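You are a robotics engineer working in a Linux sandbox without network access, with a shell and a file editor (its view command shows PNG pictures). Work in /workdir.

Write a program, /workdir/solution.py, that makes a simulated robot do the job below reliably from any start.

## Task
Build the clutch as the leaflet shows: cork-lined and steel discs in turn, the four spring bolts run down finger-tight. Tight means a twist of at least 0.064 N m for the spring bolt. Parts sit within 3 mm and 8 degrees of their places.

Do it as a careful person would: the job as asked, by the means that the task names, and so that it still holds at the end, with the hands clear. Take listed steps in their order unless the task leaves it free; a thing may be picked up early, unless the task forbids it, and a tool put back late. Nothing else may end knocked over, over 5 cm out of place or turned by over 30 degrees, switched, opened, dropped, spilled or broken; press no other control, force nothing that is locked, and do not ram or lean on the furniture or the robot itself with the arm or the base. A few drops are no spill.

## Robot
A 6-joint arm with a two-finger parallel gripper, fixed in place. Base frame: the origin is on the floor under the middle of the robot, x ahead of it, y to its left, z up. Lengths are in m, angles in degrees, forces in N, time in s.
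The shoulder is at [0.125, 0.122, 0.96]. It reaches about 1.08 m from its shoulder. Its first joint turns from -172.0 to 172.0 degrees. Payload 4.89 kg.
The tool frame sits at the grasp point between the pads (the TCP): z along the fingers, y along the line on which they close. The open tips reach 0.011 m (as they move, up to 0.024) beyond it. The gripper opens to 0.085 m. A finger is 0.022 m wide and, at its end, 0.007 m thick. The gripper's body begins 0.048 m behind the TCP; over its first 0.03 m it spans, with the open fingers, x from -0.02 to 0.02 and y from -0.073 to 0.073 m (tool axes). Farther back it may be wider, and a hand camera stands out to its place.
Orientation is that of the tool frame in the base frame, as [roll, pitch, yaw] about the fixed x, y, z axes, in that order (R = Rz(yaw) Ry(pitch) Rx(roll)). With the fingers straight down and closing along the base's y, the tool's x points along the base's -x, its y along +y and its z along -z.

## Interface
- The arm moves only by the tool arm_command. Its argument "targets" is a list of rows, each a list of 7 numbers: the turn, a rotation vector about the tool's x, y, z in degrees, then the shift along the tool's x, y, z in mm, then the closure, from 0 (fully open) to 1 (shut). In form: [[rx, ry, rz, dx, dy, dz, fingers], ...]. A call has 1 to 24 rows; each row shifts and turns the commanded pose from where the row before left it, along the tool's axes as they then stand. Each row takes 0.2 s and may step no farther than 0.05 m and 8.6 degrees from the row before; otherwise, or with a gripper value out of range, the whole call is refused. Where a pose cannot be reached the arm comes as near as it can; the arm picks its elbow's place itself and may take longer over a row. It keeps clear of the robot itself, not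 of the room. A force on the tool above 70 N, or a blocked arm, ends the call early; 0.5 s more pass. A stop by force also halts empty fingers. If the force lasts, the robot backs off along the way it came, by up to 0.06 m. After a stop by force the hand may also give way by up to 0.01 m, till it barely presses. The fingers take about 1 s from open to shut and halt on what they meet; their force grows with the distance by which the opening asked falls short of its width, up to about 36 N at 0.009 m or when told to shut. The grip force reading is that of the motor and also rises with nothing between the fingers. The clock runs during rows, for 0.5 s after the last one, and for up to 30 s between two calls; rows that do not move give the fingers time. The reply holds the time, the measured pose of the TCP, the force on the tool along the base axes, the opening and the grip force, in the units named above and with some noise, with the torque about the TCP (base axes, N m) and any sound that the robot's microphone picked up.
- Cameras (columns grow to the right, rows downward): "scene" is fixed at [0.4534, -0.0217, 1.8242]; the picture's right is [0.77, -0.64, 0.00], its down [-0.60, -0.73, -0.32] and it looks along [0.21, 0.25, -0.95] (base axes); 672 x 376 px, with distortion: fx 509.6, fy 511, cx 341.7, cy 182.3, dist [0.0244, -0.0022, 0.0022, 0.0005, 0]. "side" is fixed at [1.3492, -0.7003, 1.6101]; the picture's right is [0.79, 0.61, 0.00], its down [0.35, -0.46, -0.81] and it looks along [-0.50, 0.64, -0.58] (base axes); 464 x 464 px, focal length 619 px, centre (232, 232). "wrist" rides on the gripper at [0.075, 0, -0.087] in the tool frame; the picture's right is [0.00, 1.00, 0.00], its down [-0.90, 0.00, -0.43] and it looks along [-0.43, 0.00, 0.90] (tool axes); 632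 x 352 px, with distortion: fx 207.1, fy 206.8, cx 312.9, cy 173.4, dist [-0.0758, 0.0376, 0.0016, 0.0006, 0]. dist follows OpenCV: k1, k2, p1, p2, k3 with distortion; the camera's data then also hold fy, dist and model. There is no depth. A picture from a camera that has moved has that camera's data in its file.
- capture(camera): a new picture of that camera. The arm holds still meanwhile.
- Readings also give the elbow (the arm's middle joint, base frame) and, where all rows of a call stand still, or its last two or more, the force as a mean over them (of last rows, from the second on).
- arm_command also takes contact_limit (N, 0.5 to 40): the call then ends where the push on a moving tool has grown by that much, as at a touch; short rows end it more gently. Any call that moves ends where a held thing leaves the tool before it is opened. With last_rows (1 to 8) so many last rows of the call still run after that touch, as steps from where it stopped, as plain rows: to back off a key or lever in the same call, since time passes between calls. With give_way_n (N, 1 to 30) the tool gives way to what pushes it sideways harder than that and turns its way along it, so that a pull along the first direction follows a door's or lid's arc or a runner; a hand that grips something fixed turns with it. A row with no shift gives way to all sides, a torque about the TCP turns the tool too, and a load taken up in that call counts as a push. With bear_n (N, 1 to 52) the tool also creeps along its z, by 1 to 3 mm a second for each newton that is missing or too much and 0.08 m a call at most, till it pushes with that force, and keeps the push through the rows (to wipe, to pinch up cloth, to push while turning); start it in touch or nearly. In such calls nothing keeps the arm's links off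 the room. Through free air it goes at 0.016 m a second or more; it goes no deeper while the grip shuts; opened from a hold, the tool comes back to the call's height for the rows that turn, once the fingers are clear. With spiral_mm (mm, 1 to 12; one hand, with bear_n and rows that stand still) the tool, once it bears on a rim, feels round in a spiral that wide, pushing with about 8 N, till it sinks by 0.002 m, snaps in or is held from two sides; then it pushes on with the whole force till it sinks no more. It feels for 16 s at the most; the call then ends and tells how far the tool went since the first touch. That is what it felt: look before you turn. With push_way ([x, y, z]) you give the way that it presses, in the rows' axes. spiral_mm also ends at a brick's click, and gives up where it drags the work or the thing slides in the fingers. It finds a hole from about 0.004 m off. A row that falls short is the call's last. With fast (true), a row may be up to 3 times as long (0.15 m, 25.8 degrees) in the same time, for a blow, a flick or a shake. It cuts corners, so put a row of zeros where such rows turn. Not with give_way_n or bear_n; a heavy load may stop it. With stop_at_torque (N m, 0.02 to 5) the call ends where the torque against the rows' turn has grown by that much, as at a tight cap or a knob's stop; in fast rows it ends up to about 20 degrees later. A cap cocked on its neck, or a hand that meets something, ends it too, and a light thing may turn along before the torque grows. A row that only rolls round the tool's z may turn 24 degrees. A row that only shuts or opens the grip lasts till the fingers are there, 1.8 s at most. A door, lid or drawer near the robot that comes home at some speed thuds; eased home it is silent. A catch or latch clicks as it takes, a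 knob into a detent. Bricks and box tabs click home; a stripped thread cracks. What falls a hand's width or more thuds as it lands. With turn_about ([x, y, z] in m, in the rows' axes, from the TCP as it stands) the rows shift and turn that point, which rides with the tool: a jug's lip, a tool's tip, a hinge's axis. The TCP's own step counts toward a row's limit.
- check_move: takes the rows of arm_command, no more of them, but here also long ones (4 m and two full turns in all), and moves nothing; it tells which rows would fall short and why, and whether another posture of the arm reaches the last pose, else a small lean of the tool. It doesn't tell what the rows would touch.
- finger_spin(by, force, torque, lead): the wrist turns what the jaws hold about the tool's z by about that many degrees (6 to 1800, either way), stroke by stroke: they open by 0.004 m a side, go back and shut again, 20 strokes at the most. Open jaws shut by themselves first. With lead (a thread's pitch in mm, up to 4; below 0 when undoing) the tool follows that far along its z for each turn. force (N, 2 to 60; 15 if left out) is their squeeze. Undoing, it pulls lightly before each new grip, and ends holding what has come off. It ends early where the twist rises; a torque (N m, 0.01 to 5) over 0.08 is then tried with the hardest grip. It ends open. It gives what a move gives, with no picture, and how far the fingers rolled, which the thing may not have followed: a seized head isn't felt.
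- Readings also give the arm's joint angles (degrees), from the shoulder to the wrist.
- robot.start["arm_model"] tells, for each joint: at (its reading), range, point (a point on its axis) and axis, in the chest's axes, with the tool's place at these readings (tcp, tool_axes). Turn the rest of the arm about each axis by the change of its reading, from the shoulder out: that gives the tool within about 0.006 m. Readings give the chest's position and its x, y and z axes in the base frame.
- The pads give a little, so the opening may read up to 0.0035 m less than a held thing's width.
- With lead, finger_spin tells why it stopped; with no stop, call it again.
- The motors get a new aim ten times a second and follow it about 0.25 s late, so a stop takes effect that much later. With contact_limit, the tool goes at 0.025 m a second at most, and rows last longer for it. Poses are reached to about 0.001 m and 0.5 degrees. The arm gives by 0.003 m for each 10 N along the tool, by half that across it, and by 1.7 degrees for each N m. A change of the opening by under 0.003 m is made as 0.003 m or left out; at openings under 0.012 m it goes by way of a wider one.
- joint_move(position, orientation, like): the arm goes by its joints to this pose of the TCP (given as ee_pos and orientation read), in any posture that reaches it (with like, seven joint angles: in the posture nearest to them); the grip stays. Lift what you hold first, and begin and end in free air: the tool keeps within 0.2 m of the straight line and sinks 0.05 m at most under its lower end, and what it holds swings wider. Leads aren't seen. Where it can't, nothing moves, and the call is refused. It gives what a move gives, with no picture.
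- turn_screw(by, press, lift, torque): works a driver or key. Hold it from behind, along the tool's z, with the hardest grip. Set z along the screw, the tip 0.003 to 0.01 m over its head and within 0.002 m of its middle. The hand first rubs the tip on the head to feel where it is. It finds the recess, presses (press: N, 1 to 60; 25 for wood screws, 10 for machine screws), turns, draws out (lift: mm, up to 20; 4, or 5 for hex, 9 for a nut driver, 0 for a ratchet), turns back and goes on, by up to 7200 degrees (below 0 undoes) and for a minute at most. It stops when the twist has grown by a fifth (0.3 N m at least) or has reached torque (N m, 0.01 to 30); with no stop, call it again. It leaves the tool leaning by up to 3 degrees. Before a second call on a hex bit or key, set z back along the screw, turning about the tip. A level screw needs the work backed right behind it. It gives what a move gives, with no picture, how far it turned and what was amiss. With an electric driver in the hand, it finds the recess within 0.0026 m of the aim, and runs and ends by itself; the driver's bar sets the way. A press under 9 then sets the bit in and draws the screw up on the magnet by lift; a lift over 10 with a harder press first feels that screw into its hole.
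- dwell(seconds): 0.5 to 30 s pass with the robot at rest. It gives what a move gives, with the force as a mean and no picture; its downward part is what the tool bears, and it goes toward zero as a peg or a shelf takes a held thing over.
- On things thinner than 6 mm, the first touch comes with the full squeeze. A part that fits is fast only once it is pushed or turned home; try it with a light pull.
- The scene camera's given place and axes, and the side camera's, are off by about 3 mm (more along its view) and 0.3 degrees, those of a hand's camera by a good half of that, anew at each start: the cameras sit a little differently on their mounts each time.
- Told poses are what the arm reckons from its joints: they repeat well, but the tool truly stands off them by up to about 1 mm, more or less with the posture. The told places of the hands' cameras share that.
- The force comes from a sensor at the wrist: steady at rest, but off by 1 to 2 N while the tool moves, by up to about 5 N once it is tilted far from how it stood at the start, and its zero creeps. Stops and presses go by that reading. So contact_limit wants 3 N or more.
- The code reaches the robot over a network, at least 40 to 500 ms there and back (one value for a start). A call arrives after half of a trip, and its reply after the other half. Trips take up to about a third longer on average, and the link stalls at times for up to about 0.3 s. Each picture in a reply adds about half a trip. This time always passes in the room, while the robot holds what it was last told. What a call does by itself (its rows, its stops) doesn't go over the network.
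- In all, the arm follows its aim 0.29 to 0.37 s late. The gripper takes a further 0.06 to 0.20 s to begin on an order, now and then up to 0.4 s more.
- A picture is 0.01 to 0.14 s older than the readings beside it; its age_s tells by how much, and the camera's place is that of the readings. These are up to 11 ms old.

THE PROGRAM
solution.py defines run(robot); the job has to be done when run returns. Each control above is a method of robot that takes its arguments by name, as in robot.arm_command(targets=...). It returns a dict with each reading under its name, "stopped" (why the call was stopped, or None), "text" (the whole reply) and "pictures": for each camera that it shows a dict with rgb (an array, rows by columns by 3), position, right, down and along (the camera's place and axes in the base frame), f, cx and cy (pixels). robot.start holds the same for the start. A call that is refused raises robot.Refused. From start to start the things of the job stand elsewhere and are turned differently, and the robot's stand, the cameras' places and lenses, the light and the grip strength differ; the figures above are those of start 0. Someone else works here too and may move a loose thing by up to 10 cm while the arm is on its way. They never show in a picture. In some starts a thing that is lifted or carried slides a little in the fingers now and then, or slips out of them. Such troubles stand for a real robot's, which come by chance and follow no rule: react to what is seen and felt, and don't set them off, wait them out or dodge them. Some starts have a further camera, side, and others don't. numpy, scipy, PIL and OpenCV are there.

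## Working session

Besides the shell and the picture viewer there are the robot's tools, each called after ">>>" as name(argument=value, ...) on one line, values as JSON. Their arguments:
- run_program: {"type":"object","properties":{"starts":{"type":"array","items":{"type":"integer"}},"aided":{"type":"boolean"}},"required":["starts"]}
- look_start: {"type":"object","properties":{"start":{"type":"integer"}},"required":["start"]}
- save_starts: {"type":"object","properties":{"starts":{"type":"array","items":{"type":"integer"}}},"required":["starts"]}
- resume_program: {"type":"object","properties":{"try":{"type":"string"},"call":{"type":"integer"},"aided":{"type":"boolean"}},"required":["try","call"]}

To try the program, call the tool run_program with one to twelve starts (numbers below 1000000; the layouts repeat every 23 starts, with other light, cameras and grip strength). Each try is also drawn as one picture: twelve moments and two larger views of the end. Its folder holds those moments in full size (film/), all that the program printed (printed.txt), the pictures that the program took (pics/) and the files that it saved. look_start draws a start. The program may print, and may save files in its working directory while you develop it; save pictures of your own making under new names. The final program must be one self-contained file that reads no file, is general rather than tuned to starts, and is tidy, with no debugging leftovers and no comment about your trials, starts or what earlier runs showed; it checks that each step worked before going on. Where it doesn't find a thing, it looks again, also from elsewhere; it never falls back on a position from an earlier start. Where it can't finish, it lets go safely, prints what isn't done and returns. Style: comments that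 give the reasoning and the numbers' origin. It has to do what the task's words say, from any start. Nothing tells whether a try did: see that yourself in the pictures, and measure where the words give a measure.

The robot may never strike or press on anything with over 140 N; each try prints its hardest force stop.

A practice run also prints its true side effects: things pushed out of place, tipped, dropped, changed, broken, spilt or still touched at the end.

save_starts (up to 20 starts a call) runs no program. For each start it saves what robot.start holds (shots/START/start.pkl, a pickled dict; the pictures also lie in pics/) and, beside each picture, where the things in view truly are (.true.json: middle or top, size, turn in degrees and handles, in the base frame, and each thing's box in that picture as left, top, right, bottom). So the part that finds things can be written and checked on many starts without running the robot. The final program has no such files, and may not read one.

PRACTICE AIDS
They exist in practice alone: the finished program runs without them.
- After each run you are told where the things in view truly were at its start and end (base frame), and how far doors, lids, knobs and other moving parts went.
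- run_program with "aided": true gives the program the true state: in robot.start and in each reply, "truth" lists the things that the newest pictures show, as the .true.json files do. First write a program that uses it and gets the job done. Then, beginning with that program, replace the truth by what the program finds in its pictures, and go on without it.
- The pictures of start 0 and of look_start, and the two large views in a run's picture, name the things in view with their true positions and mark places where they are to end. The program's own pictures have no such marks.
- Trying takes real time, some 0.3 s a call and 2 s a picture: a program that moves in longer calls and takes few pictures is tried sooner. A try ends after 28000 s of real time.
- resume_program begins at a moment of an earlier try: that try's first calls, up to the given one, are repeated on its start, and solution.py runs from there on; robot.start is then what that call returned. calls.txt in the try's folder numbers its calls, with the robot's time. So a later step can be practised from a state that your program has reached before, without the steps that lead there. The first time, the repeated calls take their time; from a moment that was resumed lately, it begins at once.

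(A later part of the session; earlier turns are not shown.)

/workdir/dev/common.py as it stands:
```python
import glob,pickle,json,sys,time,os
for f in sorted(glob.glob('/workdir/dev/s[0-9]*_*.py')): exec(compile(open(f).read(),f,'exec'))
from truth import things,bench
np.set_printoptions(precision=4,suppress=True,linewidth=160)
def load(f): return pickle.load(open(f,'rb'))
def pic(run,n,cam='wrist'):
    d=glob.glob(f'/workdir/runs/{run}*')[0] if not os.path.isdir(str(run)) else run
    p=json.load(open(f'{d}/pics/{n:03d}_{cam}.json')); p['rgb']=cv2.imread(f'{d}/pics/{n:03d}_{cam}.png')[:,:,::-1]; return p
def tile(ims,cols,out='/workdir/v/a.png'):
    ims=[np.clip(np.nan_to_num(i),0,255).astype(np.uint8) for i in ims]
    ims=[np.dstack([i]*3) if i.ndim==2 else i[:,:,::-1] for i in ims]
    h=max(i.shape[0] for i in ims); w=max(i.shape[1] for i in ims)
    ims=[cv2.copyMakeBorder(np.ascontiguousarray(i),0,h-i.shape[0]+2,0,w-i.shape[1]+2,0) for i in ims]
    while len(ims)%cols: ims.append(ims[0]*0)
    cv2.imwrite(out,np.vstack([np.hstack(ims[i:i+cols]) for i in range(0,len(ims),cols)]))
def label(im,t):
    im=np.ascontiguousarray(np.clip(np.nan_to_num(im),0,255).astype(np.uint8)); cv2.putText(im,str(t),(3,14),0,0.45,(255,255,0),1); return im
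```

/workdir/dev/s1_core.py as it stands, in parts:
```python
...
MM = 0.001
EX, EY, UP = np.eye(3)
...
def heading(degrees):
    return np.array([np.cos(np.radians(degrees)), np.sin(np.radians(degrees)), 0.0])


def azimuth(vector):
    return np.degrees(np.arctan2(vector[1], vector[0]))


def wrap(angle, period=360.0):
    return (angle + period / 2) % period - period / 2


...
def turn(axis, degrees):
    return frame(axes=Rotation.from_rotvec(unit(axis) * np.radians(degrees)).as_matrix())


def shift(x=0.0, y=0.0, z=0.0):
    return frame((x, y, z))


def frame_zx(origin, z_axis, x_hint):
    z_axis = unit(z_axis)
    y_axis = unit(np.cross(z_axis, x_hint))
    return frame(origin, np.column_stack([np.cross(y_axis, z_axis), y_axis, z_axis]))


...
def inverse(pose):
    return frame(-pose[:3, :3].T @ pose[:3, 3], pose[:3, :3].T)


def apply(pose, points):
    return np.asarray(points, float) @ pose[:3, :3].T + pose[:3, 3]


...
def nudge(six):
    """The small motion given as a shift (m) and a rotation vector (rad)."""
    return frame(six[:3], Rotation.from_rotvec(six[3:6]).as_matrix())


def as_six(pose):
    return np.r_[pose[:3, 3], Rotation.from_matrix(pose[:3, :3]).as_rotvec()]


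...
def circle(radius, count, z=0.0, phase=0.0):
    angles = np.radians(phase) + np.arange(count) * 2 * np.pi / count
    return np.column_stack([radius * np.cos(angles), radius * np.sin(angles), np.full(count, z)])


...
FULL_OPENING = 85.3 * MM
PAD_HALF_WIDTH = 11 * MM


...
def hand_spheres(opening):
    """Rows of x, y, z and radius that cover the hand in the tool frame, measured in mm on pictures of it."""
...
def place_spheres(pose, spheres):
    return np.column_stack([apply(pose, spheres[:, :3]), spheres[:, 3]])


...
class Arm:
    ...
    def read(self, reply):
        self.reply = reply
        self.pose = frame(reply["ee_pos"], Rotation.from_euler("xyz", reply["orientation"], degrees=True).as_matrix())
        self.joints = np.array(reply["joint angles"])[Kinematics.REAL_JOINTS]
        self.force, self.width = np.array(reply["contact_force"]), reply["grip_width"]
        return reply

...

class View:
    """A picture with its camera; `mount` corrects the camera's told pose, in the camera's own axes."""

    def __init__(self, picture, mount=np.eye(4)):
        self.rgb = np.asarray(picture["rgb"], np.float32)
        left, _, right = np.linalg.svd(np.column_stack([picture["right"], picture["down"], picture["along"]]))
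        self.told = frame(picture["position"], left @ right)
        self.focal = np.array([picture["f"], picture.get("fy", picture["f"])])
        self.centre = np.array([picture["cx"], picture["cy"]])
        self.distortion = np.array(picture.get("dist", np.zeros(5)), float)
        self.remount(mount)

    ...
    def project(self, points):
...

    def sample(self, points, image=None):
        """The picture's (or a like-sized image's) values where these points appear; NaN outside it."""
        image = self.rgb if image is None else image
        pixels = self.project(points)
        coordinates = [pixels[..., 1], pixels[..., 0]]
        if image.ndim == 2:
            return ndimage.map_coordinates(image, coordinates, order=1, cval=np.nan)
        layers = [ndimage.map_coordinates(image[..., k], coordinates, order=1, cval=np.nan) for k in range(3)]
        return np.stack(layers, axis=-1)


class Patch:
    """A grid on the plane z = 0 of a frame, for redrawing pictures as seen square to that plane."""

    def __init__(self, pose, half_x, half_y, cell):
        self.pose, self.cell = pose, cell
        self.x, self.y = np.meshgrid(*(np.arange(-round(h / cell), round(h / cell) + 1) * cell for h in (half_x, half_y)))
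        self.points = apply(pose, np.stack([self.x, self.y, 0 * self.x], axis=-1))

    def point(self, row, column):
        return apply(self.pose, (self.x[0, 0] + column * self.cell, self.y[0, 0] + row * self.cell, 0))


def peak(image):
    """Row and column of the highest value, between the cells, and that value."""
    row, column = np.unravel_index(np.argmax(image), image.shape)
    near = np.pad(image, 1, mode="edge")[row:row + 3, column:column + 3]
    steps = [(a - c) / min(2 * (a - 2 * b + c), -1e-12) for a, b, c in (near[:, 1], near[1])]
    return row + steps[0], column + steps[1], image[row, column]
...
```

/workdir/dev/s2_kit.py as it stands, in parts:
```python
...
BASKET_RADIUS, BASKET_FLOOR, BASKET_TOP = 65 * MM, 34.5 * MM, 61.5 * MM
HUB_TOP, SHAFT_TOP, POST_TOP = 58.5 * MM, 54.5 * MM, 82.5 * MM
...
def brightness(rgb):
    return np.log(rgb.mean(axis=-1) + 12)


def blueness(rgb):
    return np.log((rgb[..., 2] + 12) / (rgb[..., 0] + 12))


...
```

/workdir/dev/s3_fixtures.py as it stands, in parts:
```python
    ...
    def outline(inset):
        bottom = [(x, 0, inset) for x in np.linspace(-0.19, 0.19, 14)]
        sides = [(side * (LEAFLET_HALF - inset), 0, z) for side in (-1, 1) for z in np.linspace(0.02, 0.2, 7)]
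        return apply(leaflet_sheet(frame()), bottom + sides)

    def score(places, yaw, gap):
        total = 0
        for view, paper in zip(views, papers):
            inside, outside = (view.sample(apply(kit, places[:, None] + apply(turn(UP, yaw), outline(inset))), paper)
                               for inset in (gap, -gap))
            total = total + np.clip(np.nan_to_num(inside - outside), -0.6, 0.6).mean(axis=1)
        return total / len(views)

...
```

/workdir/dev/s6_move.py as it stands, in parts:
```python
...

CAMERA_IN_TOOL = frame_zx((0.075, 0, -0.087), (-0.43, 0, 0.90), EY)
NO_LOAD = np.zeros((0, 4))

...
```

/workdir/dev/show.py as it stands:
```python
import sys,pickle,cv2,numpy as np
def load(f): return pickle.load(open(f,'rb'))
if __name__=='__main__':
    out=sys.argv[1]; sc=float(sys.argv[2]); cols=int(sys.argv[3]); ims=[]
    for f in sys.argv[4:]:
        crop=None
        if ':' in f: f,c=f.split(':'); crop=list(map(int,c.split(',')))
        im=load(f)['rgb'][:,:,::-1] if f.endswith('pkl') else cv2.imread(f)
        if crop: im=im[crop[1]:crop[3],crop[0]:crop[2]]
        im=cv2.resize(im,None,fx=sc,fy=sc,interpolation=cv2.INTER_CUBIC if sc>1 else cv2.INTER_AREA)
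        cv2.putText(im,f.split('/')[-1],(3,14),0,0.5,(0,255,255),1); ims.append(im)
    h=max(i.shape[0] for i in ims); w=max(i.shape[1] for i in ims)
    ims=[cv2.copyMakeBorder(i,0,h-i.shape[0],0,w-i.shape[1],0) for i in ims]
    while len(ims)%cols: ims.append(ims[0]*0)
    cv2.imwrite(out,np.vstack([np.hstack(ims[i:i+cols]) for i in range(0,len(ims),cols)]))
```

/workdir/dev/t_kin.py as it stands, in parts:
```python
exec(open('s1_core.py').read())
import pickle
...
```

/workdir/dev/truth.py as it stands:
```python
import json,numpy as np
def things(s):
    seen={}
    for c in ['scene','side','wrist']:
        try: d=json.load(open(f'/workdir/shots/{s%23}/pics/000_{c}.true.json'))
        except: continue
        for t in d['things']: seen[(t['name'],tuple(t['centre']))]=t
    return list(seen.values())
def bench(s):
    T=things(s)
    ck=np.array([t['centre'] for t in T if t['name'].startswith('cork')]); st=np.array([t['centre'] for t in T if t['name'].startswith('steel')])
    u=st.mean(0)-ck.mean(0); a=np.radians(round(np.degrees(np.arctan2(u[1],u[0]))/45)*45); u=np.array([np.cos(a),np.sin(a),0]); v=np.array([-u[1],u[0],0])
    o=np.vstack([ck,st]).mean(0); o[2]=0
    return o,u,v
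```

```bash
cd /workdir; for s in 20 21; do grep -n "stopped\|sound\|thud" runs/013_start$s/calls.log | grep -v "changed by as much" | sed 's/joint angles.*chest axes[^;]*;//' | cut -c1-420; tail -5 runs/013_start$s/calls.log | cut -c1-250; done; grep -h "sound" runs/013*/calls.log | sed 's/.*sound/sound/' | cut -c1-80 | sort | uniq -c
python3 dev/show.py v/a.png 1 2 $(ls runs/013_start20/c*.pkl | tail -2) $(ls runs/013_start21/c*.pkl | tail -2)
python3 dev/show.py v/b.png 1.9 4 $(for f in runs/013_start1/c*res1*.pkl runs/013_start2/c*res1*.pkl; do echo $f:205,20,425,220; done)
```

```text
87:220.7 pick3 arm_command {} rows 5 | time: 220.7; ee_pos: [0.5414, 0.5284, 0.9276]; orientation: [-179.9, 0.1, -135.0]; contact_force: [0.3, -0.4, -0.9]; wrist_torque: [0.06, 0.07, -0.01]; grip_width: 0.0; grip_force: 29.7;  stopped in row 5: the held thing left the tool; the commanded pose is now the measured one
222.1 pick3 arm_command {} rows 4 | time: 222.1; ee_pos: [0.5413, 0.5284, 1.0379]; orientation: [-179.9, 0.1, -135.1]; contact_force: [0.0, -0.5, -0.5]; wrist_torque: [0.07, 0.01, -0.02]; grip_width: 0.0; grip_force: 29.9; joint angles: [36.9, 30.0, 
227.9 pick3 arm_command {} rows 24 | time: 227.9; ee_pos: [0.6988, 0.3507, 0.8833]; orientation: [104.8, -0.1, -165.1]; contact_force: [0.5, 1.2, 0.2]; wrist_torque: [0.01, -0.06, 0.09]; grip_width: 0.0; grip_force: 29.5; joint angles: [-0.8, 47.2, 0
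228.8 pick3 arm_command {} rows 1 | time: 228.8; ee_pos: [0.6987, 0.3506, 0.8835]; orientation: [104.9, -0.1, -165.2]; contact_force: [0.5, 1.7, 0.1]; mean force: [0.35, 1.28, 0.09]; wrist_torque: [0.0, -0.05, 0.12]; grip_width: 0.0; grip_force: 29.6
229.9 put3 arm_command {} rows 2 | time: 229.9; ee_pos: [0.6982, 0.3495, 0.8491]; orientation: [104.8, -0.1, -165.2]; contact_force: [0.6, 0.8, 0.0]; wrist_torque: [0.06, -0.05, 0.1]; grip_width: 0.0; grip_force: 29.8; joint angles: [-0.9, 50.0, 0.0,
233.1 put3 arm_command {'contact_limit': 4} rows 11 | time: 233.1; ee_pos: [0.6985, 0.3496, 0.8331]; orientation: [104.9, -0.1, -165.2]; contact_force: [0.5, 0.7, -0.2]; wrist_torque: [0.08, -0.05, 0.08]; grip_width: 0.0; grip_force: 30.4; joint angl
54:140.4 pick1 arm_command {} rows 24 | time: 140.4; ee_pos: [0.5635, 0.4218, 1.0832]; orientation: [171.7, -2.8, -134.6]; contact_force: [-0.5, -0.1, -0.2]; wrist_torque: [0.02, -0.07, 0.02]; grip_width: 0.0; grip_force: 24.0;  heard: thud; stopped in row 5: the held thing left the tool; the commanded pose is now the measured one
138.6 pick1 arm_command {} rows 4 | time: 138.6; ee_pos: [0.5621, 0.4368, 1.0371]; orientation: [-179.8, 0.0, -134.7]; contact_force: [-0.4, -0.4, -1.0]; wrist_torque: [0.06, -0.08, -0.01]; grip_width: 0.0021; grip_force: 24.3; joint angles: [29.5, 2
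140.4 pick1 arm_command {} rows 24 | time: 140.4; ee_pos: [0.5635, 0.4218, 1.0832]; orientation: [171.7, -2.8, -134.6]; contact_force: [-0.5, -0.1, -0.2]; wrist_torque: [0.02, -0.07, 0.02]; grip_width: 0.0; grip_force: 24.0; joint angles: [25.6, 23.3
144.7 pick1 arm_command {} rows 17 | time: 144.7; ee_pos: [0.6997, 0.2801, 0.8818]; orientation: [104.8, 0.0, -164.9]; contact_force: [-2.5, 0.3, -1.4]; wrist_torque: [0.17, -0.12, -0.32]; grip_width: 0.0; grip_force: 24.4; joint angles: [-6.6, 47.0,
145.8 put1 arm_command {} rows 2 | time: 145.8; ee_pos: [0.6989, 0.2801, 0.8481]; orientation: [104.8, 0.0, -164.9]; contact_force: [-2.4, 0.5, -1.8]; wrist_torque: [0.22, -0.08, -0.29]; grip_width: 0.0; grip_force: 24.5; joint angles: [-6.6, 49.7, 0
149.0 put1 arm_command {'contact_limit': 4} rows 11 | time: 149.0; ee_pos: [0.6991, 0.2799, 0.8325]; orientation: [104.8, 0.0, -164.9]; contact_force: [-2.9, 0.8, -1.2]; wrist_torque: [0.13, -0.14, -0.33]; grip_width: 0.0; grip_force: 24.6; joint ang
```

View /workdir/v/a.png

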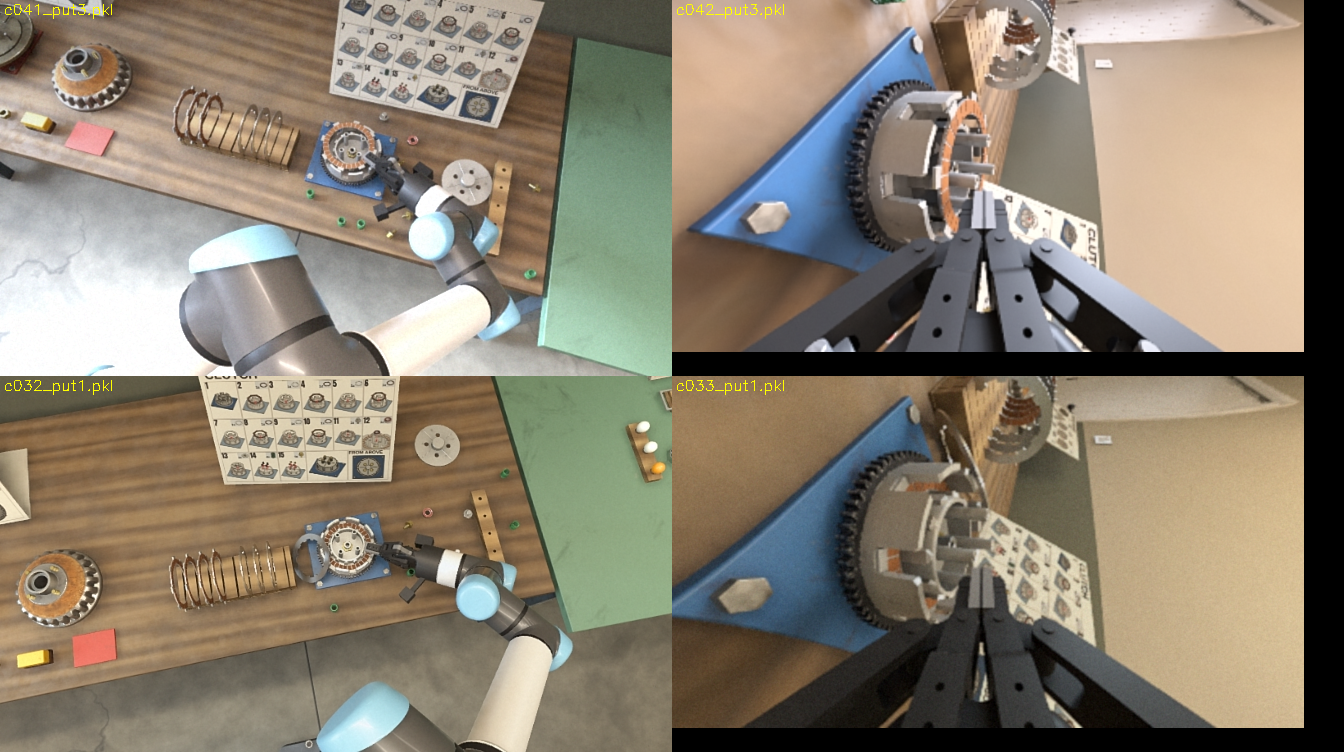

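View /workdir/v/b.png

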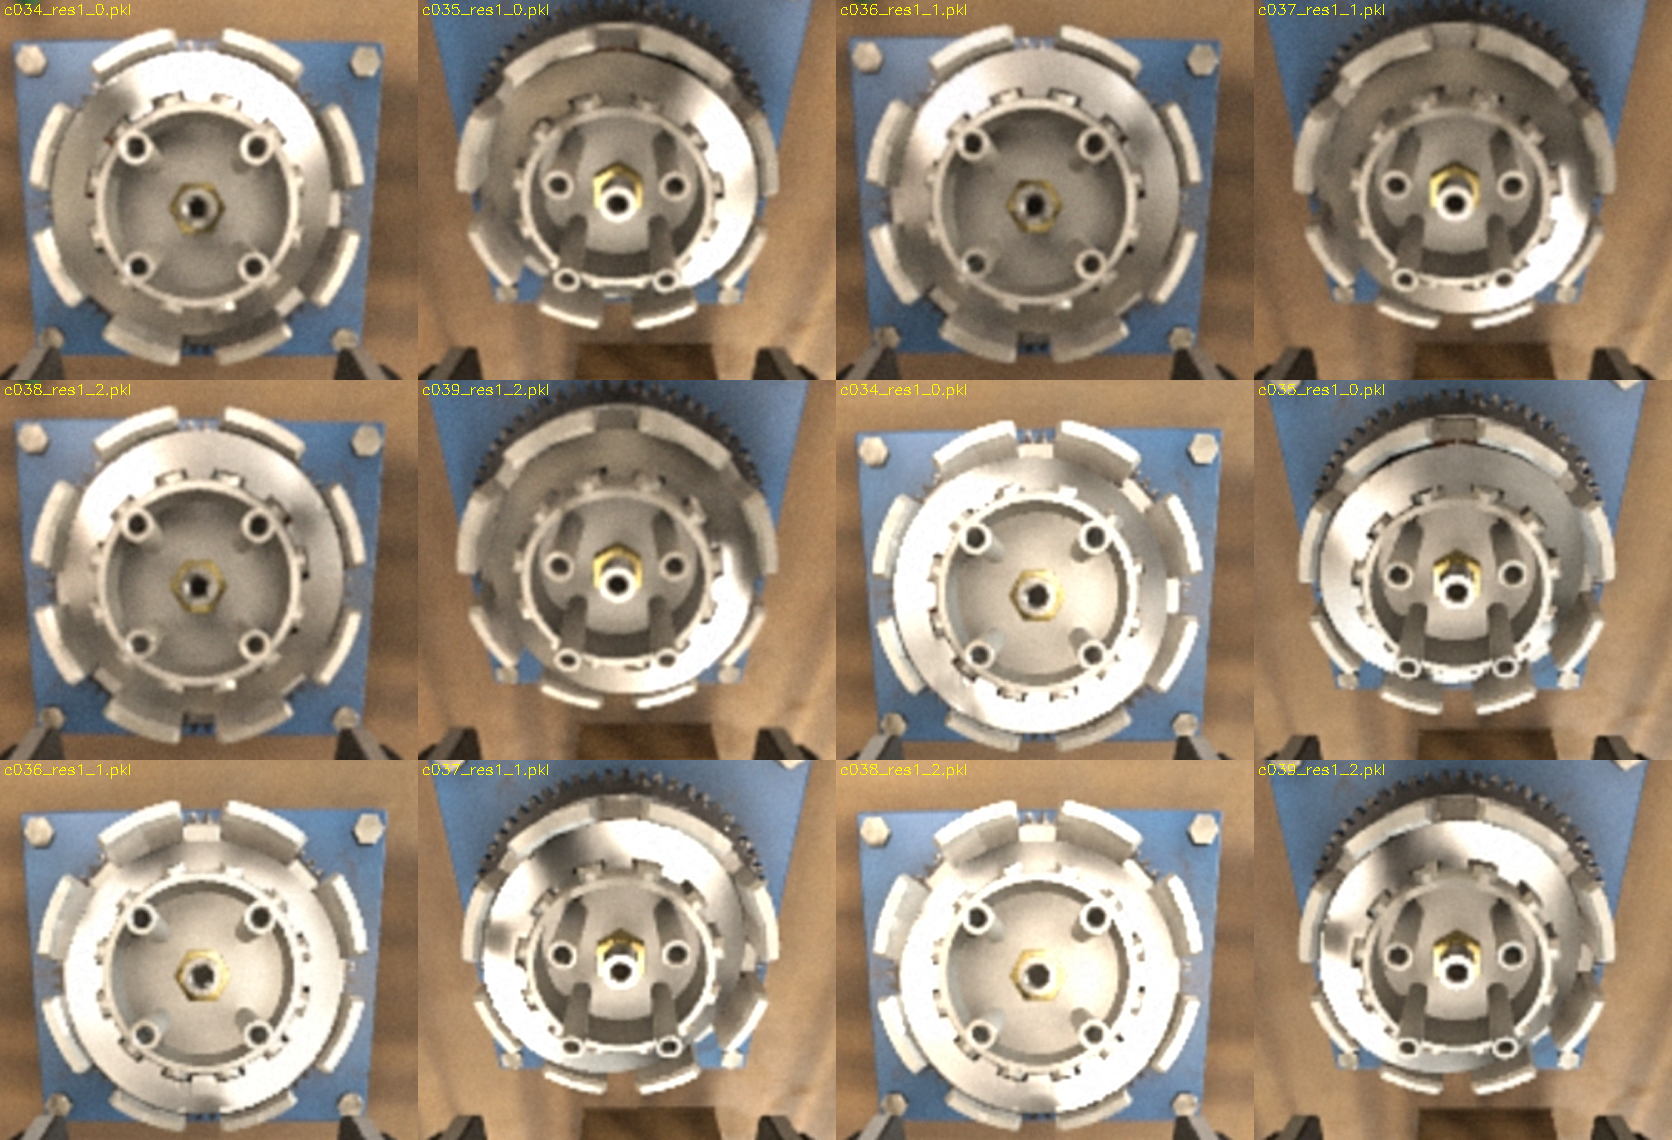

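```bash
cd /workdir/dev
python3 - <<'E'
s=open('s1_core.py').read()
i=s.index('    def sample(self'); j=s.index('class Patch')
s=s[:i]+'''    def sample(self, points, image=None):
        """The picture's (or a like-sized image's) values where these points appear; NaN outside it."""
        image = self.rgb if image is None else image
        pixels = self.project(points).reshape(-1, 2)
        rows = np.resize(pixels, (len(pixels) // 1024 + 1, 1024, 2)).astype(np.float32)  # remap wants an oblong
        values = cv2.remap(image, rows, None, cv2.INTER_LINEAR, borderValue=(np.nan,) * 4)
        return values.reshape(-1, *image.shape[2:])[:len(pixels)].reshape(*np.shape(points)[:-1], *image.shape[2:])

    def cover(self, hulls, grow=0):
        """The pixels covered by the convex hulls of these sets of points."""
        mask = np.zeros(self.rgb.shape[:2], np.uint8)
        for points in hulls:
            cv2.fillConvexPoly(mask, cv2.convexHull(np.round(self.project(points) * 8).astype(np.int32)), 1, shift=3)
        return cv2.dilate(mask, np.ones((2 * grow + 1, 2 * grow + 1))) > 0

    def blank_hand(self, opening):
        """Blanks the pixels in which the hand's own camera sees the fingers."""
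        mask = np.zeros(self.rgb.shape[:2], np.uint8)
        tool = self.told @ inverse(CAMERA_IN_TOOL)
        spheres = place_spheres(tool, hand_spheres(opening))
        for centre, radius in zip(spheres[:, :3], spheres[:, 3] + 4 * MM):
            depth = apply(self.local, centre)[2]
            if depth > 30 * MM:
                cv2.circle(mask, self.project(centre).astype(int).tolist(), int(self.focal[0] * radius / depth), 1, -1)
        self.rgb[mask > 0] = np.nan


'''+s[j:]
s=s.replace("self.rgb = np.asarray(picture[\"rgb\"], np.float32)","self.rgb = np.array(picture[\"rgb\"], np.float32)")
s=s.replace('''PAD_HALF_WIDTH = 11 * MM
''','''PAD_HALF_WIDTH, PAD_THICKNESS = 11 * MM, 7 * MM
CAMERA_IN_TOOL = frame_zx((0.075, 0, -0.087), (-0.43, 0, 0.90), EY)
''')
s+='''

def search(score, middle, spread, count=600, rounds=14, seed=0):
    """Maximises a score of many parameter rows at once by the cross-entropy method; returns the row and its score."""
    random = np.random.default_rng(seed)
    rows = middle + random.normal(size=(4 * count, len(middle))) * spread
    for _ in range(rounds):
        scores = score(rows)
        order = np.argsort(-scores)[:count // 12]
        best, top = rows[order], scores[order[0]]
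        pick = best[random.integers(len(best), size=(3, count))]
        rows = np.vstack([best, pick[0] + 0.5 * (pick[1] - pick[2]) + 0.01 * random.normal(size=pick[0].shape) * spread])
    return best[0], top
'''
open('s1_core.py','w').write(s)
s=open('s6_move.py').read()
s=s.replace('CAMERA_IN_TOOL = frame_zx((0.075, 0, -0.087), (-0.43, 0, 0.90), EY)\n','')
open('s6_move.py','w').write(s)
E
cat >> common.py <<'E'
def view(f,blank=True):
    p=load(f); V=View(p,p['mount'] if p['camera']=='wrist' else np.eye(4)); V.p=p; V.kit=p['kit']; V.name=f[-26:]
    if p['camera']=='wrist' and blank: V.blank_hand(p['width'])
    return V
def draw(V,pts,col=(255,0,0),im=None,sc=1):
    for x,y in (V.project(pts).reshape(-1,2)+0.5)*sc-0.5: cv2.circle(im,(int(round(x)),int(round(y))),1 if sc>1.5 else 0,col,-1)
def crop(V,centre,half,sc,pts=[]):
    im=cv2.resize(np.nan_to_num(V.rgb,nan=255).astype(np.uint8),None,fx=sc,fy=sc,interpolation=cv2.INTER_CUBIC)
    for p,c in pts: draw(V,p,c,im,sc)
    x,y=((V.project(np.array(centre))+0.5)*sc).astype(int); h=int(half*sc)
    im=cv2.copyMakeBorder(im,h,h,h,h,0); x=np.clip(x,0,im.shape[1]-2*h); y=np.clip(y,0,im.shape[0]-2*h)
    return im[y:y+2*h,x:x+2*h]
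E
cat > t_a.py <<'E'
from common import *
ims=[]
for f in ['runs/012_start6/c0*res8_0.pkl','runs/012_start6/c0*res7_0.pkl','runs/013_start11/c0*res4_0.pkl','runs/013_start5/c0*res3_0.pkl']:
    V=view(sorted(glob.glob('/workdir/'+f))[0]); i=int(f[-7])
    P=Patch(V.kit@shift(z=(37.5+2.5*i-(i%2)*.5)*MM),.07,.07,.2*MM); im=V.sample(P.points)[::-1]
    im=label(im,f[5:])
    for r in (41,45,58,64): cv2.ellipse(im,(350,350),(r*5,r*5),0,100,130,(255,0,0),1); cv2.ellipse(im,(350,350),(r*5,r*5),0,280,310,(255,0,0),1)
    ims.append(im)
tile(ims,2)
V=view(sorted(glob.glob('/workdir/runs/013_start5/c0*rack.pkl'))[0]); tile([V.rgb],1,'/workdir/v/b.png')
E
python3 t_a.py
```

```text
(no output)
```

View /workdir/v/a.png

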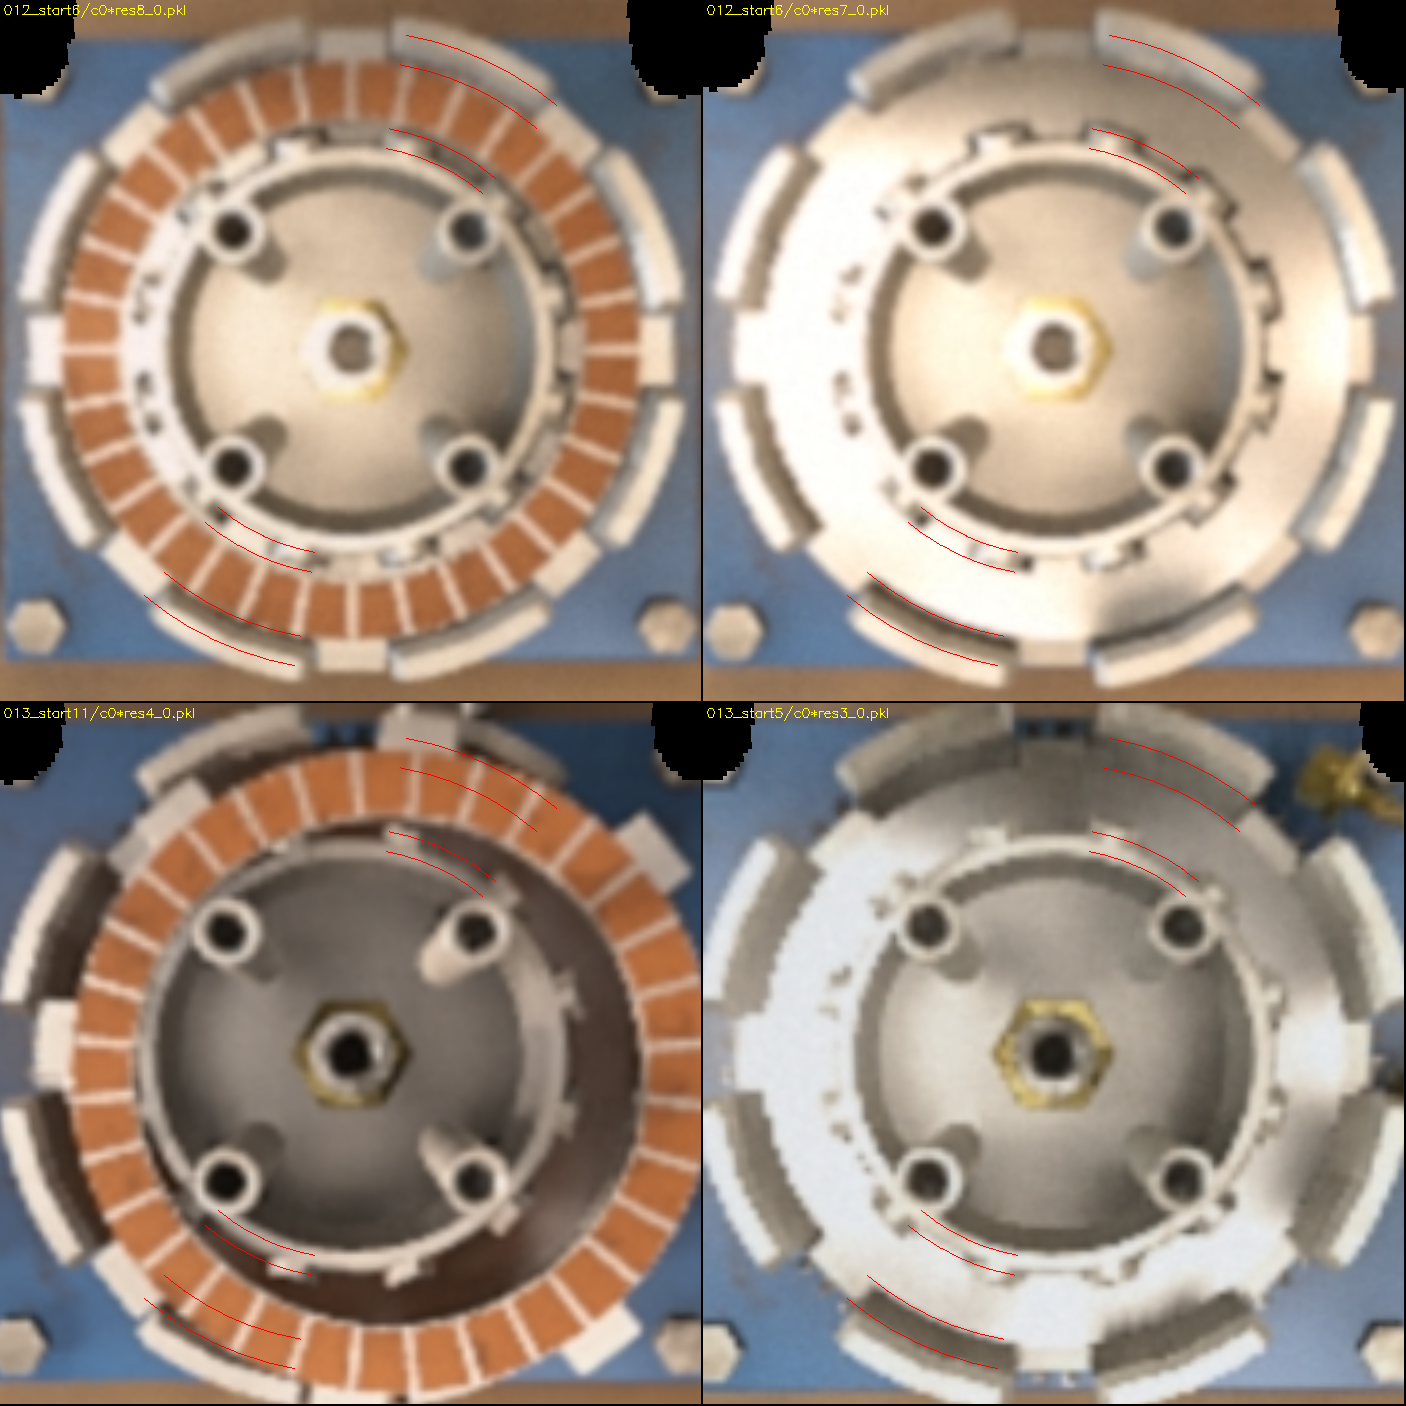

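View /workdir/v/b.png

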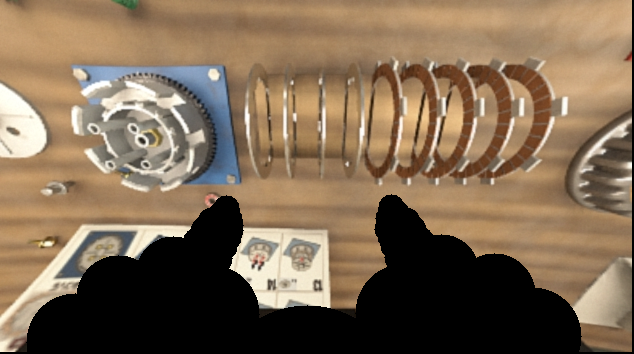

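```bash
cd /workdir/dev; python3 - <<'E'
s=open('s1_core.py').read()
i=s.index('    def sample(self'); j=s.index('    def cover(')
s=s[:i]+'''    def sample(self, points, image=None):
        """The picture's (or a like-sized image's) values where these points appear; NaN outside it."""
        return read_pixels(self.rgb if image is None else image, self.project(points))

'''+s[j:]
s=s.replace('''class View:
''','''def read_pixels(image, pixels):
    flat = pixels.reshape(-1, 2)
    rows = np.resize(flat, (len(flat) // 1024 + 1, 1024, 2)).astype(np.float32)  # remap wants an oblong
    values = cv2.remap(image, rows, None, cv2.INTER_LINEAR, borderValue=(np.nan,) * 4)
    return values.reshape(-1, *image.shape[2:])[:len(flat)].reshape(*pixels.shape[:-1], *image.shape[2:])


class View:
''')
s=s.replace('''def as_six(pose):''','''def nudges(rows):
    """The same for many rows at once."""
    poses = np.tile(np.eye(4), (len(rows), 1, 1))
    poses[:, :3, :3], poses[:, :3, 3] = Rotation.from_rotvec(rows[:, 3:6]).as_matrix(), rows[:, :3]
    return poses


def as_six(pose):''')
open('s1_core.py','w').write(s)
E
cat > s4_discs.py <<'E'


# ---------------------------------------------------------------- seeing discs
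# A disc's frame has z along its axis and x through a tab (cork) or a tooth (steel): it fits the basket when it
# lies parallel to the kit's frame, or turned from it by whole periods.

DISC_RADIUS = 58 * MM


def arcs(radius, middles, half_angle, count, outward=1):
    """Rows of x, y and the outward normal's x, y along arcs of a circle."""
    angles = np.radians(np.add.outer(middles, np.linspace(-half_angle, half_angle, count))).ravel()
    directions = np.column_stack([np.cos(angles), np.sin(angles)])
    return np.hstack([radius * directions, outward * directions])


def flanks(radius, middles, half_width, outward=1):
    """The same on both sides of tabs or notches."""
    return np.array([[*(radius * heading(a) + side * half_width * heading(a + 90))[:2], *outward * side * heading(a + 90)[:2]]
                     for a in middles for side in (-1, 1)])


class DiscKind:
    def __init__(self, name, thickness, inner, reach, period, outline, grey_weight):
        self.name, self.thickness, self.inner, self.reach, self.period = name, thickness, inner, reach, period
        self.outline, self.grey_weight = np.vstack(outline), grey_weight

    def features(self, view):
        """Cork stands out by its colour, steel mostly by its brightness."""
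        return np.dstack([self.grey_weight * brightness(view.rgb), blueness(view.rgb)])

    def spheres(self):
        middle, half = (self.reach + self.inner) / 2, (self.reach - self.inner) / 2
        return np.vstack([np.column_stack([circle(middle + side * (half - 3 * MM), 48), np.full(48, 3 * MM)]) for side in (-1, 1)])

    def evidence(self, poses, views, images, hidden=None):
        """For each pose, how much of the outline is marked by an edge: about 0 by chance, 0.3 and more on a disc."""
        across, axis = poses[:, :3, :2].transpose(0, 2, 1), poses[:, None, :3, 2]
        points, normals = poses[:, None, :3, 3] + self.outline[:, :2] @ across, self.outline[:, 2:] @ across
        tangents, total = np.cross(axis, normals) * MM, 0
        for view, image in zip(views, images):
            sight = points - view.position
            face = -np.sign((sight * axis).sum(-1) * (sight * normals).sum(-1))  # the face whose edge is the silhouette
            edge = points + axis * face[..., None] * self.thickness / 2
            pixels = view.project(edge)
            along = view.project(edge + tangents) - pixels
            step = along[..., ::-1] * (1, -1) / (np.linalg.norm(along, axis=-1, keepdims=True) + 1e-9)
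            contrast = np.linalg.norm(read_pixels(image, pixels + step) - read_pixels(image, pixels - step), axis=-1)
            marked = np.nan_to_num(contrast / (contrast + 0.12) - 0.3)
            total = total + (marked if hidden is None else marked * ~hidden(edge, view)).mean(axis=1)
        return total / len(views)

    def fit(self, views, guess, spread, images=None, hidden=None, allowed=None, **effort):
        """The best pose near the guess, `spread` being the doubt in m and degrees along the guess's own axes."""
        images = images or [self.features(view) for view in views]

        def score(rows):
            poses = guess @ nudges(rows)
            return self.evidence(poses, views, images, hidden) - (0 if allowed is None else allowed(poses))

        row, value = search(score, np.zeros(6), np.r_[spread[:3], np.radians(spread[3:])], **effort)
        return guess @ nudge(row), value


TABS, TEETH = np.arange(0, 360, 45), np.arange(0, 360, 30)
CORK = DiscKind("cork-lined disc", 3 * MM, 45 * MM, 64 * MM, 45, grey_weight=0.35, outline=[
    arcs(DISC_RADIUS, TABS + 22.5, 16.9, 4), arcs(45.5 * MM, TABS + 22.5, 16.9, 4, -1),
    arcs(64 * MM, TABS, 0, 1), flanks(61.5 * MM, TABS, 7 * MM)])
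STEEL = DiscKind("steel disc", 2 * MM, 41 * MM, DISC_RADIUS, 30, grey_weight=1.0, outline=[
    arcs(DISC_RADIUS, TEETH, 12, 5), arcs(41 * MM, TEETH, 0, 1, -1), arcs(45 * MM, TEETH + 15, 0, 1, -1),
    flanks(43 * MM, TEETH + 15, 5 * MM, -1)])
PACK = [CORK, STEEL] * 4 + [CORK]  # from the floor up, as the leaflet shows


def seat_height(index):
    return BASKET_FLOOR + sum(kind.thickness for kind in PACK[:index]) + PACK[index].thickness / 2


def tilt_of(pose):
    return np.degrees(np.arccos(min(abs(pose[2, 2]), 1)))


def disc_in_basket(views, kit, index):
    """The pose of the uppermost disc, in the kit's frame, and the evidence for it."""
    kind, seat, images = PACK[index], seat_height(index), []
    for view in views:
        image = kind.features(view)
        if kind is STEEL:  # the rims of wall and hub are strong grey edges that would pass for the disc's
            wall = [apply(kit @ turn(UP, tab + part), [(r, y * r, BASKET_TOP) for r in (59 * MM, 65 * MM) for y in (-0.07, 0.07)])
                    for tab in TABS + 22.5 for part in (-11, -4, 4, 11)]
            image[view.cover(wall + [apply(kit, circle(40 * MM, 24, HUB_TOP))], grow=0)] = np.nan
        images.append(image)

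    def impossible(poses):
        """How far the disc would cut into the discs below or into the wall."""
        rim = inverse(kit) @ poses @ np.column_stack([circle(DISC_RADIUS, 24), np.ones(24)]).T
        into_wall = np.minimum(np.hypot(rim[:, 0], rim[:, 1]) - 59.5 * MM, BASKET_TOP - rim[:, 2])
        return 0.05 * np.maximum(np.maximum(seat - 0.5 * MM - rim[:, 2], into_wall), 0).max(axis=1) / MM

    guesses = [(seat, (0.5 * MM, 0.5 * MM, 0.5 * MM, 0.5, 0.5, 1)), ((seat + HUB_TOP) / 2 + 3 * MM, (MM, MM, 6 * MM, 9, 9, 2)),
               (BASKET_TOP + 2 * MM, (5 * MM, 5 * MM, 3 * MM, 4, 4, 12))]
    fits = [kind.fit(views, kit @ shift(z=height), spread, images, allowed=impossible, count=300) for height, spread in guesses]
    pose, value = max(fits, key=lambda fit: fit[1])
    return inverse(kit) @ pose, value, [f[1] for f in fits]
E
cat > t_ring.py <<'E'
from common import *
import re
from multiprocessing import Pool
G={}
for f in sorted(glob.glob('/workdir/runs/01[0-3]*/c*_res*.pkl')): G.setdefault(re.sub(r'c\d+_','',f),[]).append(f)
def one(k):
    fs=G[k]; i=int(k[-7]); V=[view(f) for f in fs]; kit=V[0].kit
    if '010_' in k or '011_' in k or '012' in k: pass
    tr=[t for v in V for t in v.p['truth'] if t['name']==PACK[i].name and min(t['tilt'],180-t['tilt'])<40]
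    tr=max(tr,key=lambda t:t['centre'][2]) if tr else None
    t0=time.time(); P,val,all_=disc_in_basket(V[:1],kit,i); dt=time.time()-t0
    def d(P): return '%5.1f %5.1f h%5.1f t%4.1f hi%4.0f yaw%5.1f'%(*P[:2,3]*1000,(P[2,3]-seat_height(i))*1000,tilt_of(P),azimuth(-P[:3,2]),wrap(azimuth(P[:3,0]),PACK[i].period))
    o='%-18s %s %s'%(k[18:-4],d(P),np.round(all_,2))
    if len(V)>1: P,val,all_=disc_in_basket(V,kit,i); o+=' |2: '+d(P)
    if tr: o+=' |T h%.0f t%d'%((tr['centre'][2]-.75-seat_height(i))*1000,min(tr['tilt'],180-tr['tilt']))
    return o,abs(P[2,3]-seat_height(i))<1.2*MM,val,dt
R=Pool(2).map(one,list(G))
for o,ok,v,dt in R:
    if not ok or '|2' in o: print(o)
print('seated',sum(r[1] for r in R),'of',len(R),'min val',sorted(round(r[2],2) for r in R if r[1])[:8],'dt',np.mean([r[3] for r in R]))
E
python3 t_ring.py
```

```text
start0/res0_0       -1.6   0.9 h 21.2 t19.4 hi -21 yaw  1.0 [0.13 0.31 0.26] |T h21 t20
start0/res0_0       -1.2   1.3 h 21.9 t19.3 hi -21 yaw  0.9 [0.13 0.31 0.27] |2:  -1.7   1.3 h 22.8 t19.6 hi -24 yaw  1.0 |T h21 t18
start0/res1_0       -1.0   0.3 h 13.6 t13.9 hi -36 yaw -0.6 [-0.    0.31  0.28] |2:  -0.3  -0.2 h 12.2 t11.4 hi -45 yaw -2.1 |T h12 t11
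start0/res1_1        0.1   0.7 h 13.0 t12.3 hi -87 yaw  0.8 [-0.02  0.3   0.3 ] |2:  -0.5  -0.2 h 11.9 t10.7 hi -84 yaw  0.7 |T h12 t11
start0/res1_2       -0.0   0.1 h 17.0 t 2.6 hi-125 yaw -0.1 [-0.02  0.3   0.3 ] |2:  -0.4  -0.1 h 12.4 t10.5 hi -84 yaw  1.4 |T h12 t11
start0/res0_0       -1.1   1.0 h 21.0 t18.9 hi -24 yaw  1.0 [0.13 0.31 0.26] |2:  -2.2   1.0 h 22.2 t20.5 hi -24 yaw  1.3 |T h21 t20
start0/res1_0       -0.2   0.2 h 12.8 t12.3 hi -40 yaw  1.7 [0.01 0.34 0.29] |2:  -0.4   0.2 h 12.6 t13.0 hi -40 yaw -0.7 |T h12 t12
start0/res1_1        0.3   0.4 h 20.1 t 1.3 hi -99 yaw  0.1 [0.14 0.16 0.17]
start6/res0_0       -1.6  -0.5 h 25.6 t20.0 hi  24 yaw -1.3 [0.1  0.29 0.22] |2:  -1.6  -0.6 h 25.8 t19.8 hi  23 yaw -1.2 |T h25 t20
start6/res1_0        0.3   0.6 h 19.1 t 3.2 hi-116 yaw  0.1 [0.15 0.16 0.16] |T h-0 t0
start6/res2_0       -1.3  -0.9 h 23.9 t19.8 hi  23 yaw -1.0 [0.11 0.3  0.26] |2:  -1.4  -0.8 h 24.2 t20.4 hi  23 yaw -1.1 |T h23 t20
start6/res3_0       -0.2  -0.0 h 14.8 t 0.8 hi  49 yaw  0.2 [0.15 0.15 0.17] |T h-0 t0
start6/res4_0        0.6  -0.0 h  2.4 t 1.8 hi 117 yaw -0.4 [0.23 0.23 0.2 ] |T h0 t0
start6/res5_0        0.2  -0.0 h  2.9 t 2.0 hi  86 yaw  3.5 [0.2  0.22 0.21] |T h1 t0
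start6/res6_0       -0.5   0.6 h  1.7 t 2.2 hi  27 yaw  0.3 [0.26 0.26 0.23] |T h0 t0
start6/res7_0       -0.2   0.5 h  1.8 t 1.1 hi -28 yaw -0.8 [0.27 0.27 0.27] |T h1 t0
start6/res8_0       -0.3  -0.2 h  2.0 t 1.0 hi  33 yaw  0.0 [0.25 0.25 0.24] |T h0 t0
start1/res0_0       -0.6   1.3 h 20.8 t18.1 hi -25 yaw  0.6 [0.09 0.29 0.25] |2:  -1.7   0.9 h 22.0 t19.1 hi -21 yaw  1.2 |T h21 t19
start1/res1_0        0.7   0.0 h 18.8 t 0.8 hi 162 yaw  0.6 [0.  0.3 0.3] |2:  -0.6   0.0 h 18.6 t 2.3 hi  14 yaw -0.7 |T h12 t11
start1/res1_1        0.5  -0.3 h 18.4 t 3.4 hi 161 yaw  0.6 [-0.    0.29  0.29] |2:   0.3  -0.3 h 18.0 t 2.3 hi 170 yaw  0.4 |T h12 t12
start1/res1_2        0.7  -0.5 h 18.5 t 4.3 hi 152 yaw  0.4 [-0.02  0.29  0.29] |2:   0.2   0.7 h 19.2 t 2.5 hi-103 yaw -0.3 |T h12 t12
start11/res0_0      -1.7   1.0 h 30.8 t18.8 hi -29 yaw  1.8 [0.15 0.36 0.31] |2:  -1.0   1.0 h 29.3 t17.8 hi -29 yaw  0.6 |T h30 t20
start11/res1_0      -0.6  -1.0 h 13.5 t12.0 hi -16 yaw  0.6 [0.   0.29 0.29]
start11/res2_0       0.5   0.3 h 11.7 t10.7 hi -35 yaw -0.0 [0.13 0.31 0.28] |2:   0.2  -0.1 h 12.1 t11.2 hi -36 yaw  0.2 |T h11 t11
start11/res3_0      -0.6  -0.2 h 14.7 t 1.5 hi  -1 yaw -0.2 [0.17 0.25 0.25] |T h-0 t0
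start11/res4_0       5.8  -3.0 h 18.3 t 4.3 hi   4 yaw -6.1 [0.18 0.29 0.36] |2:   5.8  -3.1 h 18.5 t 4.5 hi   7 yaw -5.9 |T h17 t4
start11/res4_1       5.7  -3.2 h 18.4 t 4.5 hi   5 yaw -5.9 [0.19 0.25 0.36] |2:   5.9  -3.2 h 18.2 t 3.8 hi  -2 yaw -5.9 |T h17 t4
start11/res4_2       5.2  -3.3 h 19.0 t 5.5 hi  15 yaw -5.7 [0.18 0.26 0.36] |2:   5.8  -3.1 h 18.3 t 4.0 hi   5 yaw -6.0 |T h17 t4
start12/res0_0      -1.2   1.4 h 29.3 t17.9 hi -30 yaw  1.6 [0.14 0.32 0.31] |2:  -1.4   1.4 h 29.5 t18.5 hi -30 yaw  1.7 |T h29 t19
start12/res1_0      -0.5   0.1 h 16.3 t 5.6 hi -25 yaw -0.3 [-0.02  0.28  0.28]
start12/res2_0      -0.4   0.1 h 12.0 t11.6 hi -55 yaw  0.8 [0.12 0.3  0.27]
start12/res3_0       0.5   0.2 h 15.1 t 1.7 hi-145 yaw  0.5 [0.14 0.2  0.2 ]
start12/res5_0       0.3  -0.3 h  1.9 t 2.2 hi 113 yaw  0.8 [0.22 0.22 0.22]
start12/res7_0      -0.7   0.7 h  1.7 t 1.2 hi -58 yaw -1.2 [0.28 0.28 0.28] |T h1 t0
start12/res8_0       0.2  -0.1 h  2.3 t 0.6 hi 163 yaw -0.8 [0.28 0.29 0.29]
start14/res0_0      -1.0   0.9 h 21.1 t18.5 hi -22 yaw  0.5 [0.06 0.28 0.24] |2:  -1.8   1.0 h 21.7 t18.9 hi -23 yaw  0.8 |T h21 t19
start14/res1_0       0.5   0.7 h 18.1 t 5.5 hi -99 yaw  0.2 [-0.02  0.23  0.23]
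start14/res2_0      -1.4   1.4 h 20.6 t20.0 hi -24 yaw  0.9 [0.07 0.29 0.24]
start14/res3_0      -0.4  -0.0 h 14.8 t 1.3 hi -26 yaw  0.2 [0.1  0.19 0.18] |T h-0 t0
start14/res5_0      -0.5   1.0 h  2.4 t 2.8 hi -44 yaw -1.5 [0.17 0.17 0.17] |T h1 t0
start14/res6_0      -0.1   0.6 h  1.3 t 1.2 hi  14 yaw  0.9 [0.24 0.24 0.22] |T h0 t0
start14/res7_0      -0.6   0.6 h  1.6 t 2.0 hi -50 yaw -1.2 [0.25 0.25 0.25]
start14/res8_0       0.7  -0.1 h  2.2 t 2.7 hi 156 yaw  0.1 [0.25 0.25 0.25]
start2/res0_0       -1.7  -0.1 h 25.6 t20.4 hi  18 yaw -0.7 [0.13 0.33 0.27] |2:  -2.0  -0.1 h 26.1 t19.6 hi  21 yaw -0.7 |T h25 t20
start2/res1_0        0.9   0.4 h 17.0 t 0.5 hi 116 yaw -0.3 [-0.03  0.3   0.3 ] |2:  -0.0  -0.3 h 12.4 t12.4 hi  46 yaw -2.9 |T h12 t11
start2/res1_1        0.8   0.1 h 16.7 t 4.1 hi 139 yaw -0.4 [-0.01  0.29  0.29] |2:   1.0   0.2 h 17.3 t 4.1 hi 168 yaw -0.7 |T h11 t11
start2/res1_2        0.8   0.2 h 16.8 t 4.0 hi 147 yaw -0.7 [-0.02  0.28  0.28] |2:   0.8  -0.1 h 16.9 t 4.5 hi 151 yaw -0.7 |T h11 t11
start20/res0_0      -1.5   0.9 h 23.6 t20.0 hi -24 yaw  1.1 [0.09 0.3  0.26] |2:  -1.8   1.2 h 23.7 t19.0 hi -26 yaw  1.0 |T h23 t20
start20/res1_0       0.5   0.4 h 12.1 t10.3 hi -24 yaw  0.5 [0.01 0.29 0.27] |2:  -0.0  -0.2 h 12.3 t11.2 hi -12 yaw  0.6 |T h12 t11
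start20/res1_1       0.2   0.3 h 19.7 t 1.3 hi -85 yaw  0.1 [0.17 0.2  0.2 ]
start20/res2_0      -9.2   4.3 h 23.5 t 1.4 hi 154 yaw -1.8 [0.12 0.23 0.32]
start21/res0_0      -0.7   1.5 h 29.4 t17.8 hi -38 yaw  1.4 [0.17 0.27 0.3 ] |2:  -0.9   1.2 h 30.4 t18.9 hi -34 yaw  1.5 |T h29 t20
start5/res0_0       -0.9   0.8 h 21.0 t17.7 hi -22 yaw  0.7 [0.13 0.3  0.25] |2:  -2.1   1.0 h 22.0 t20.1 hi -25 yaw  1.0 |T h21 t20
start5/res1_0       -0.7   0.2 h 12.9 t13.3 hi -36 yaw  0.5 [0.   0.29 0.27]
start5/res2_0       -0.3   0.1 h 11.0 t11.2 hi -33 yaw  0.7 [0.14 0.28 0.26]
start5/res3_0       -0.1   0.3 h 15.0 t 1.2 hi -84 yaw -0.1 [0.15 0.21 0.21]
start5/res5_0        0.2   0.5 h  2.2 t 1.5 hi-159 yaw -1.0 [0.24 0.25 0.18]
start5/res7_0       -0.3  -0.9 h  1.6 t 1.2 hi 102 yaw  1.7 [0.31 0.32 0.3 ] |T h1 t0
start5/res8_0        0.3   0.0 h  1.5 t 0.5 hi 106 yaw  0.2 [0.27 0.27 0.27] |T h0 t0
seated 18 of 77 min val [np.float64(0.21), np.float64(0.22), np.float64(0.22), np.float64(0.23), np.float64(0.24), np.float64(0.24), np.float64(0.24), np.float64(0.25)] dt 0.4088358538491385
```

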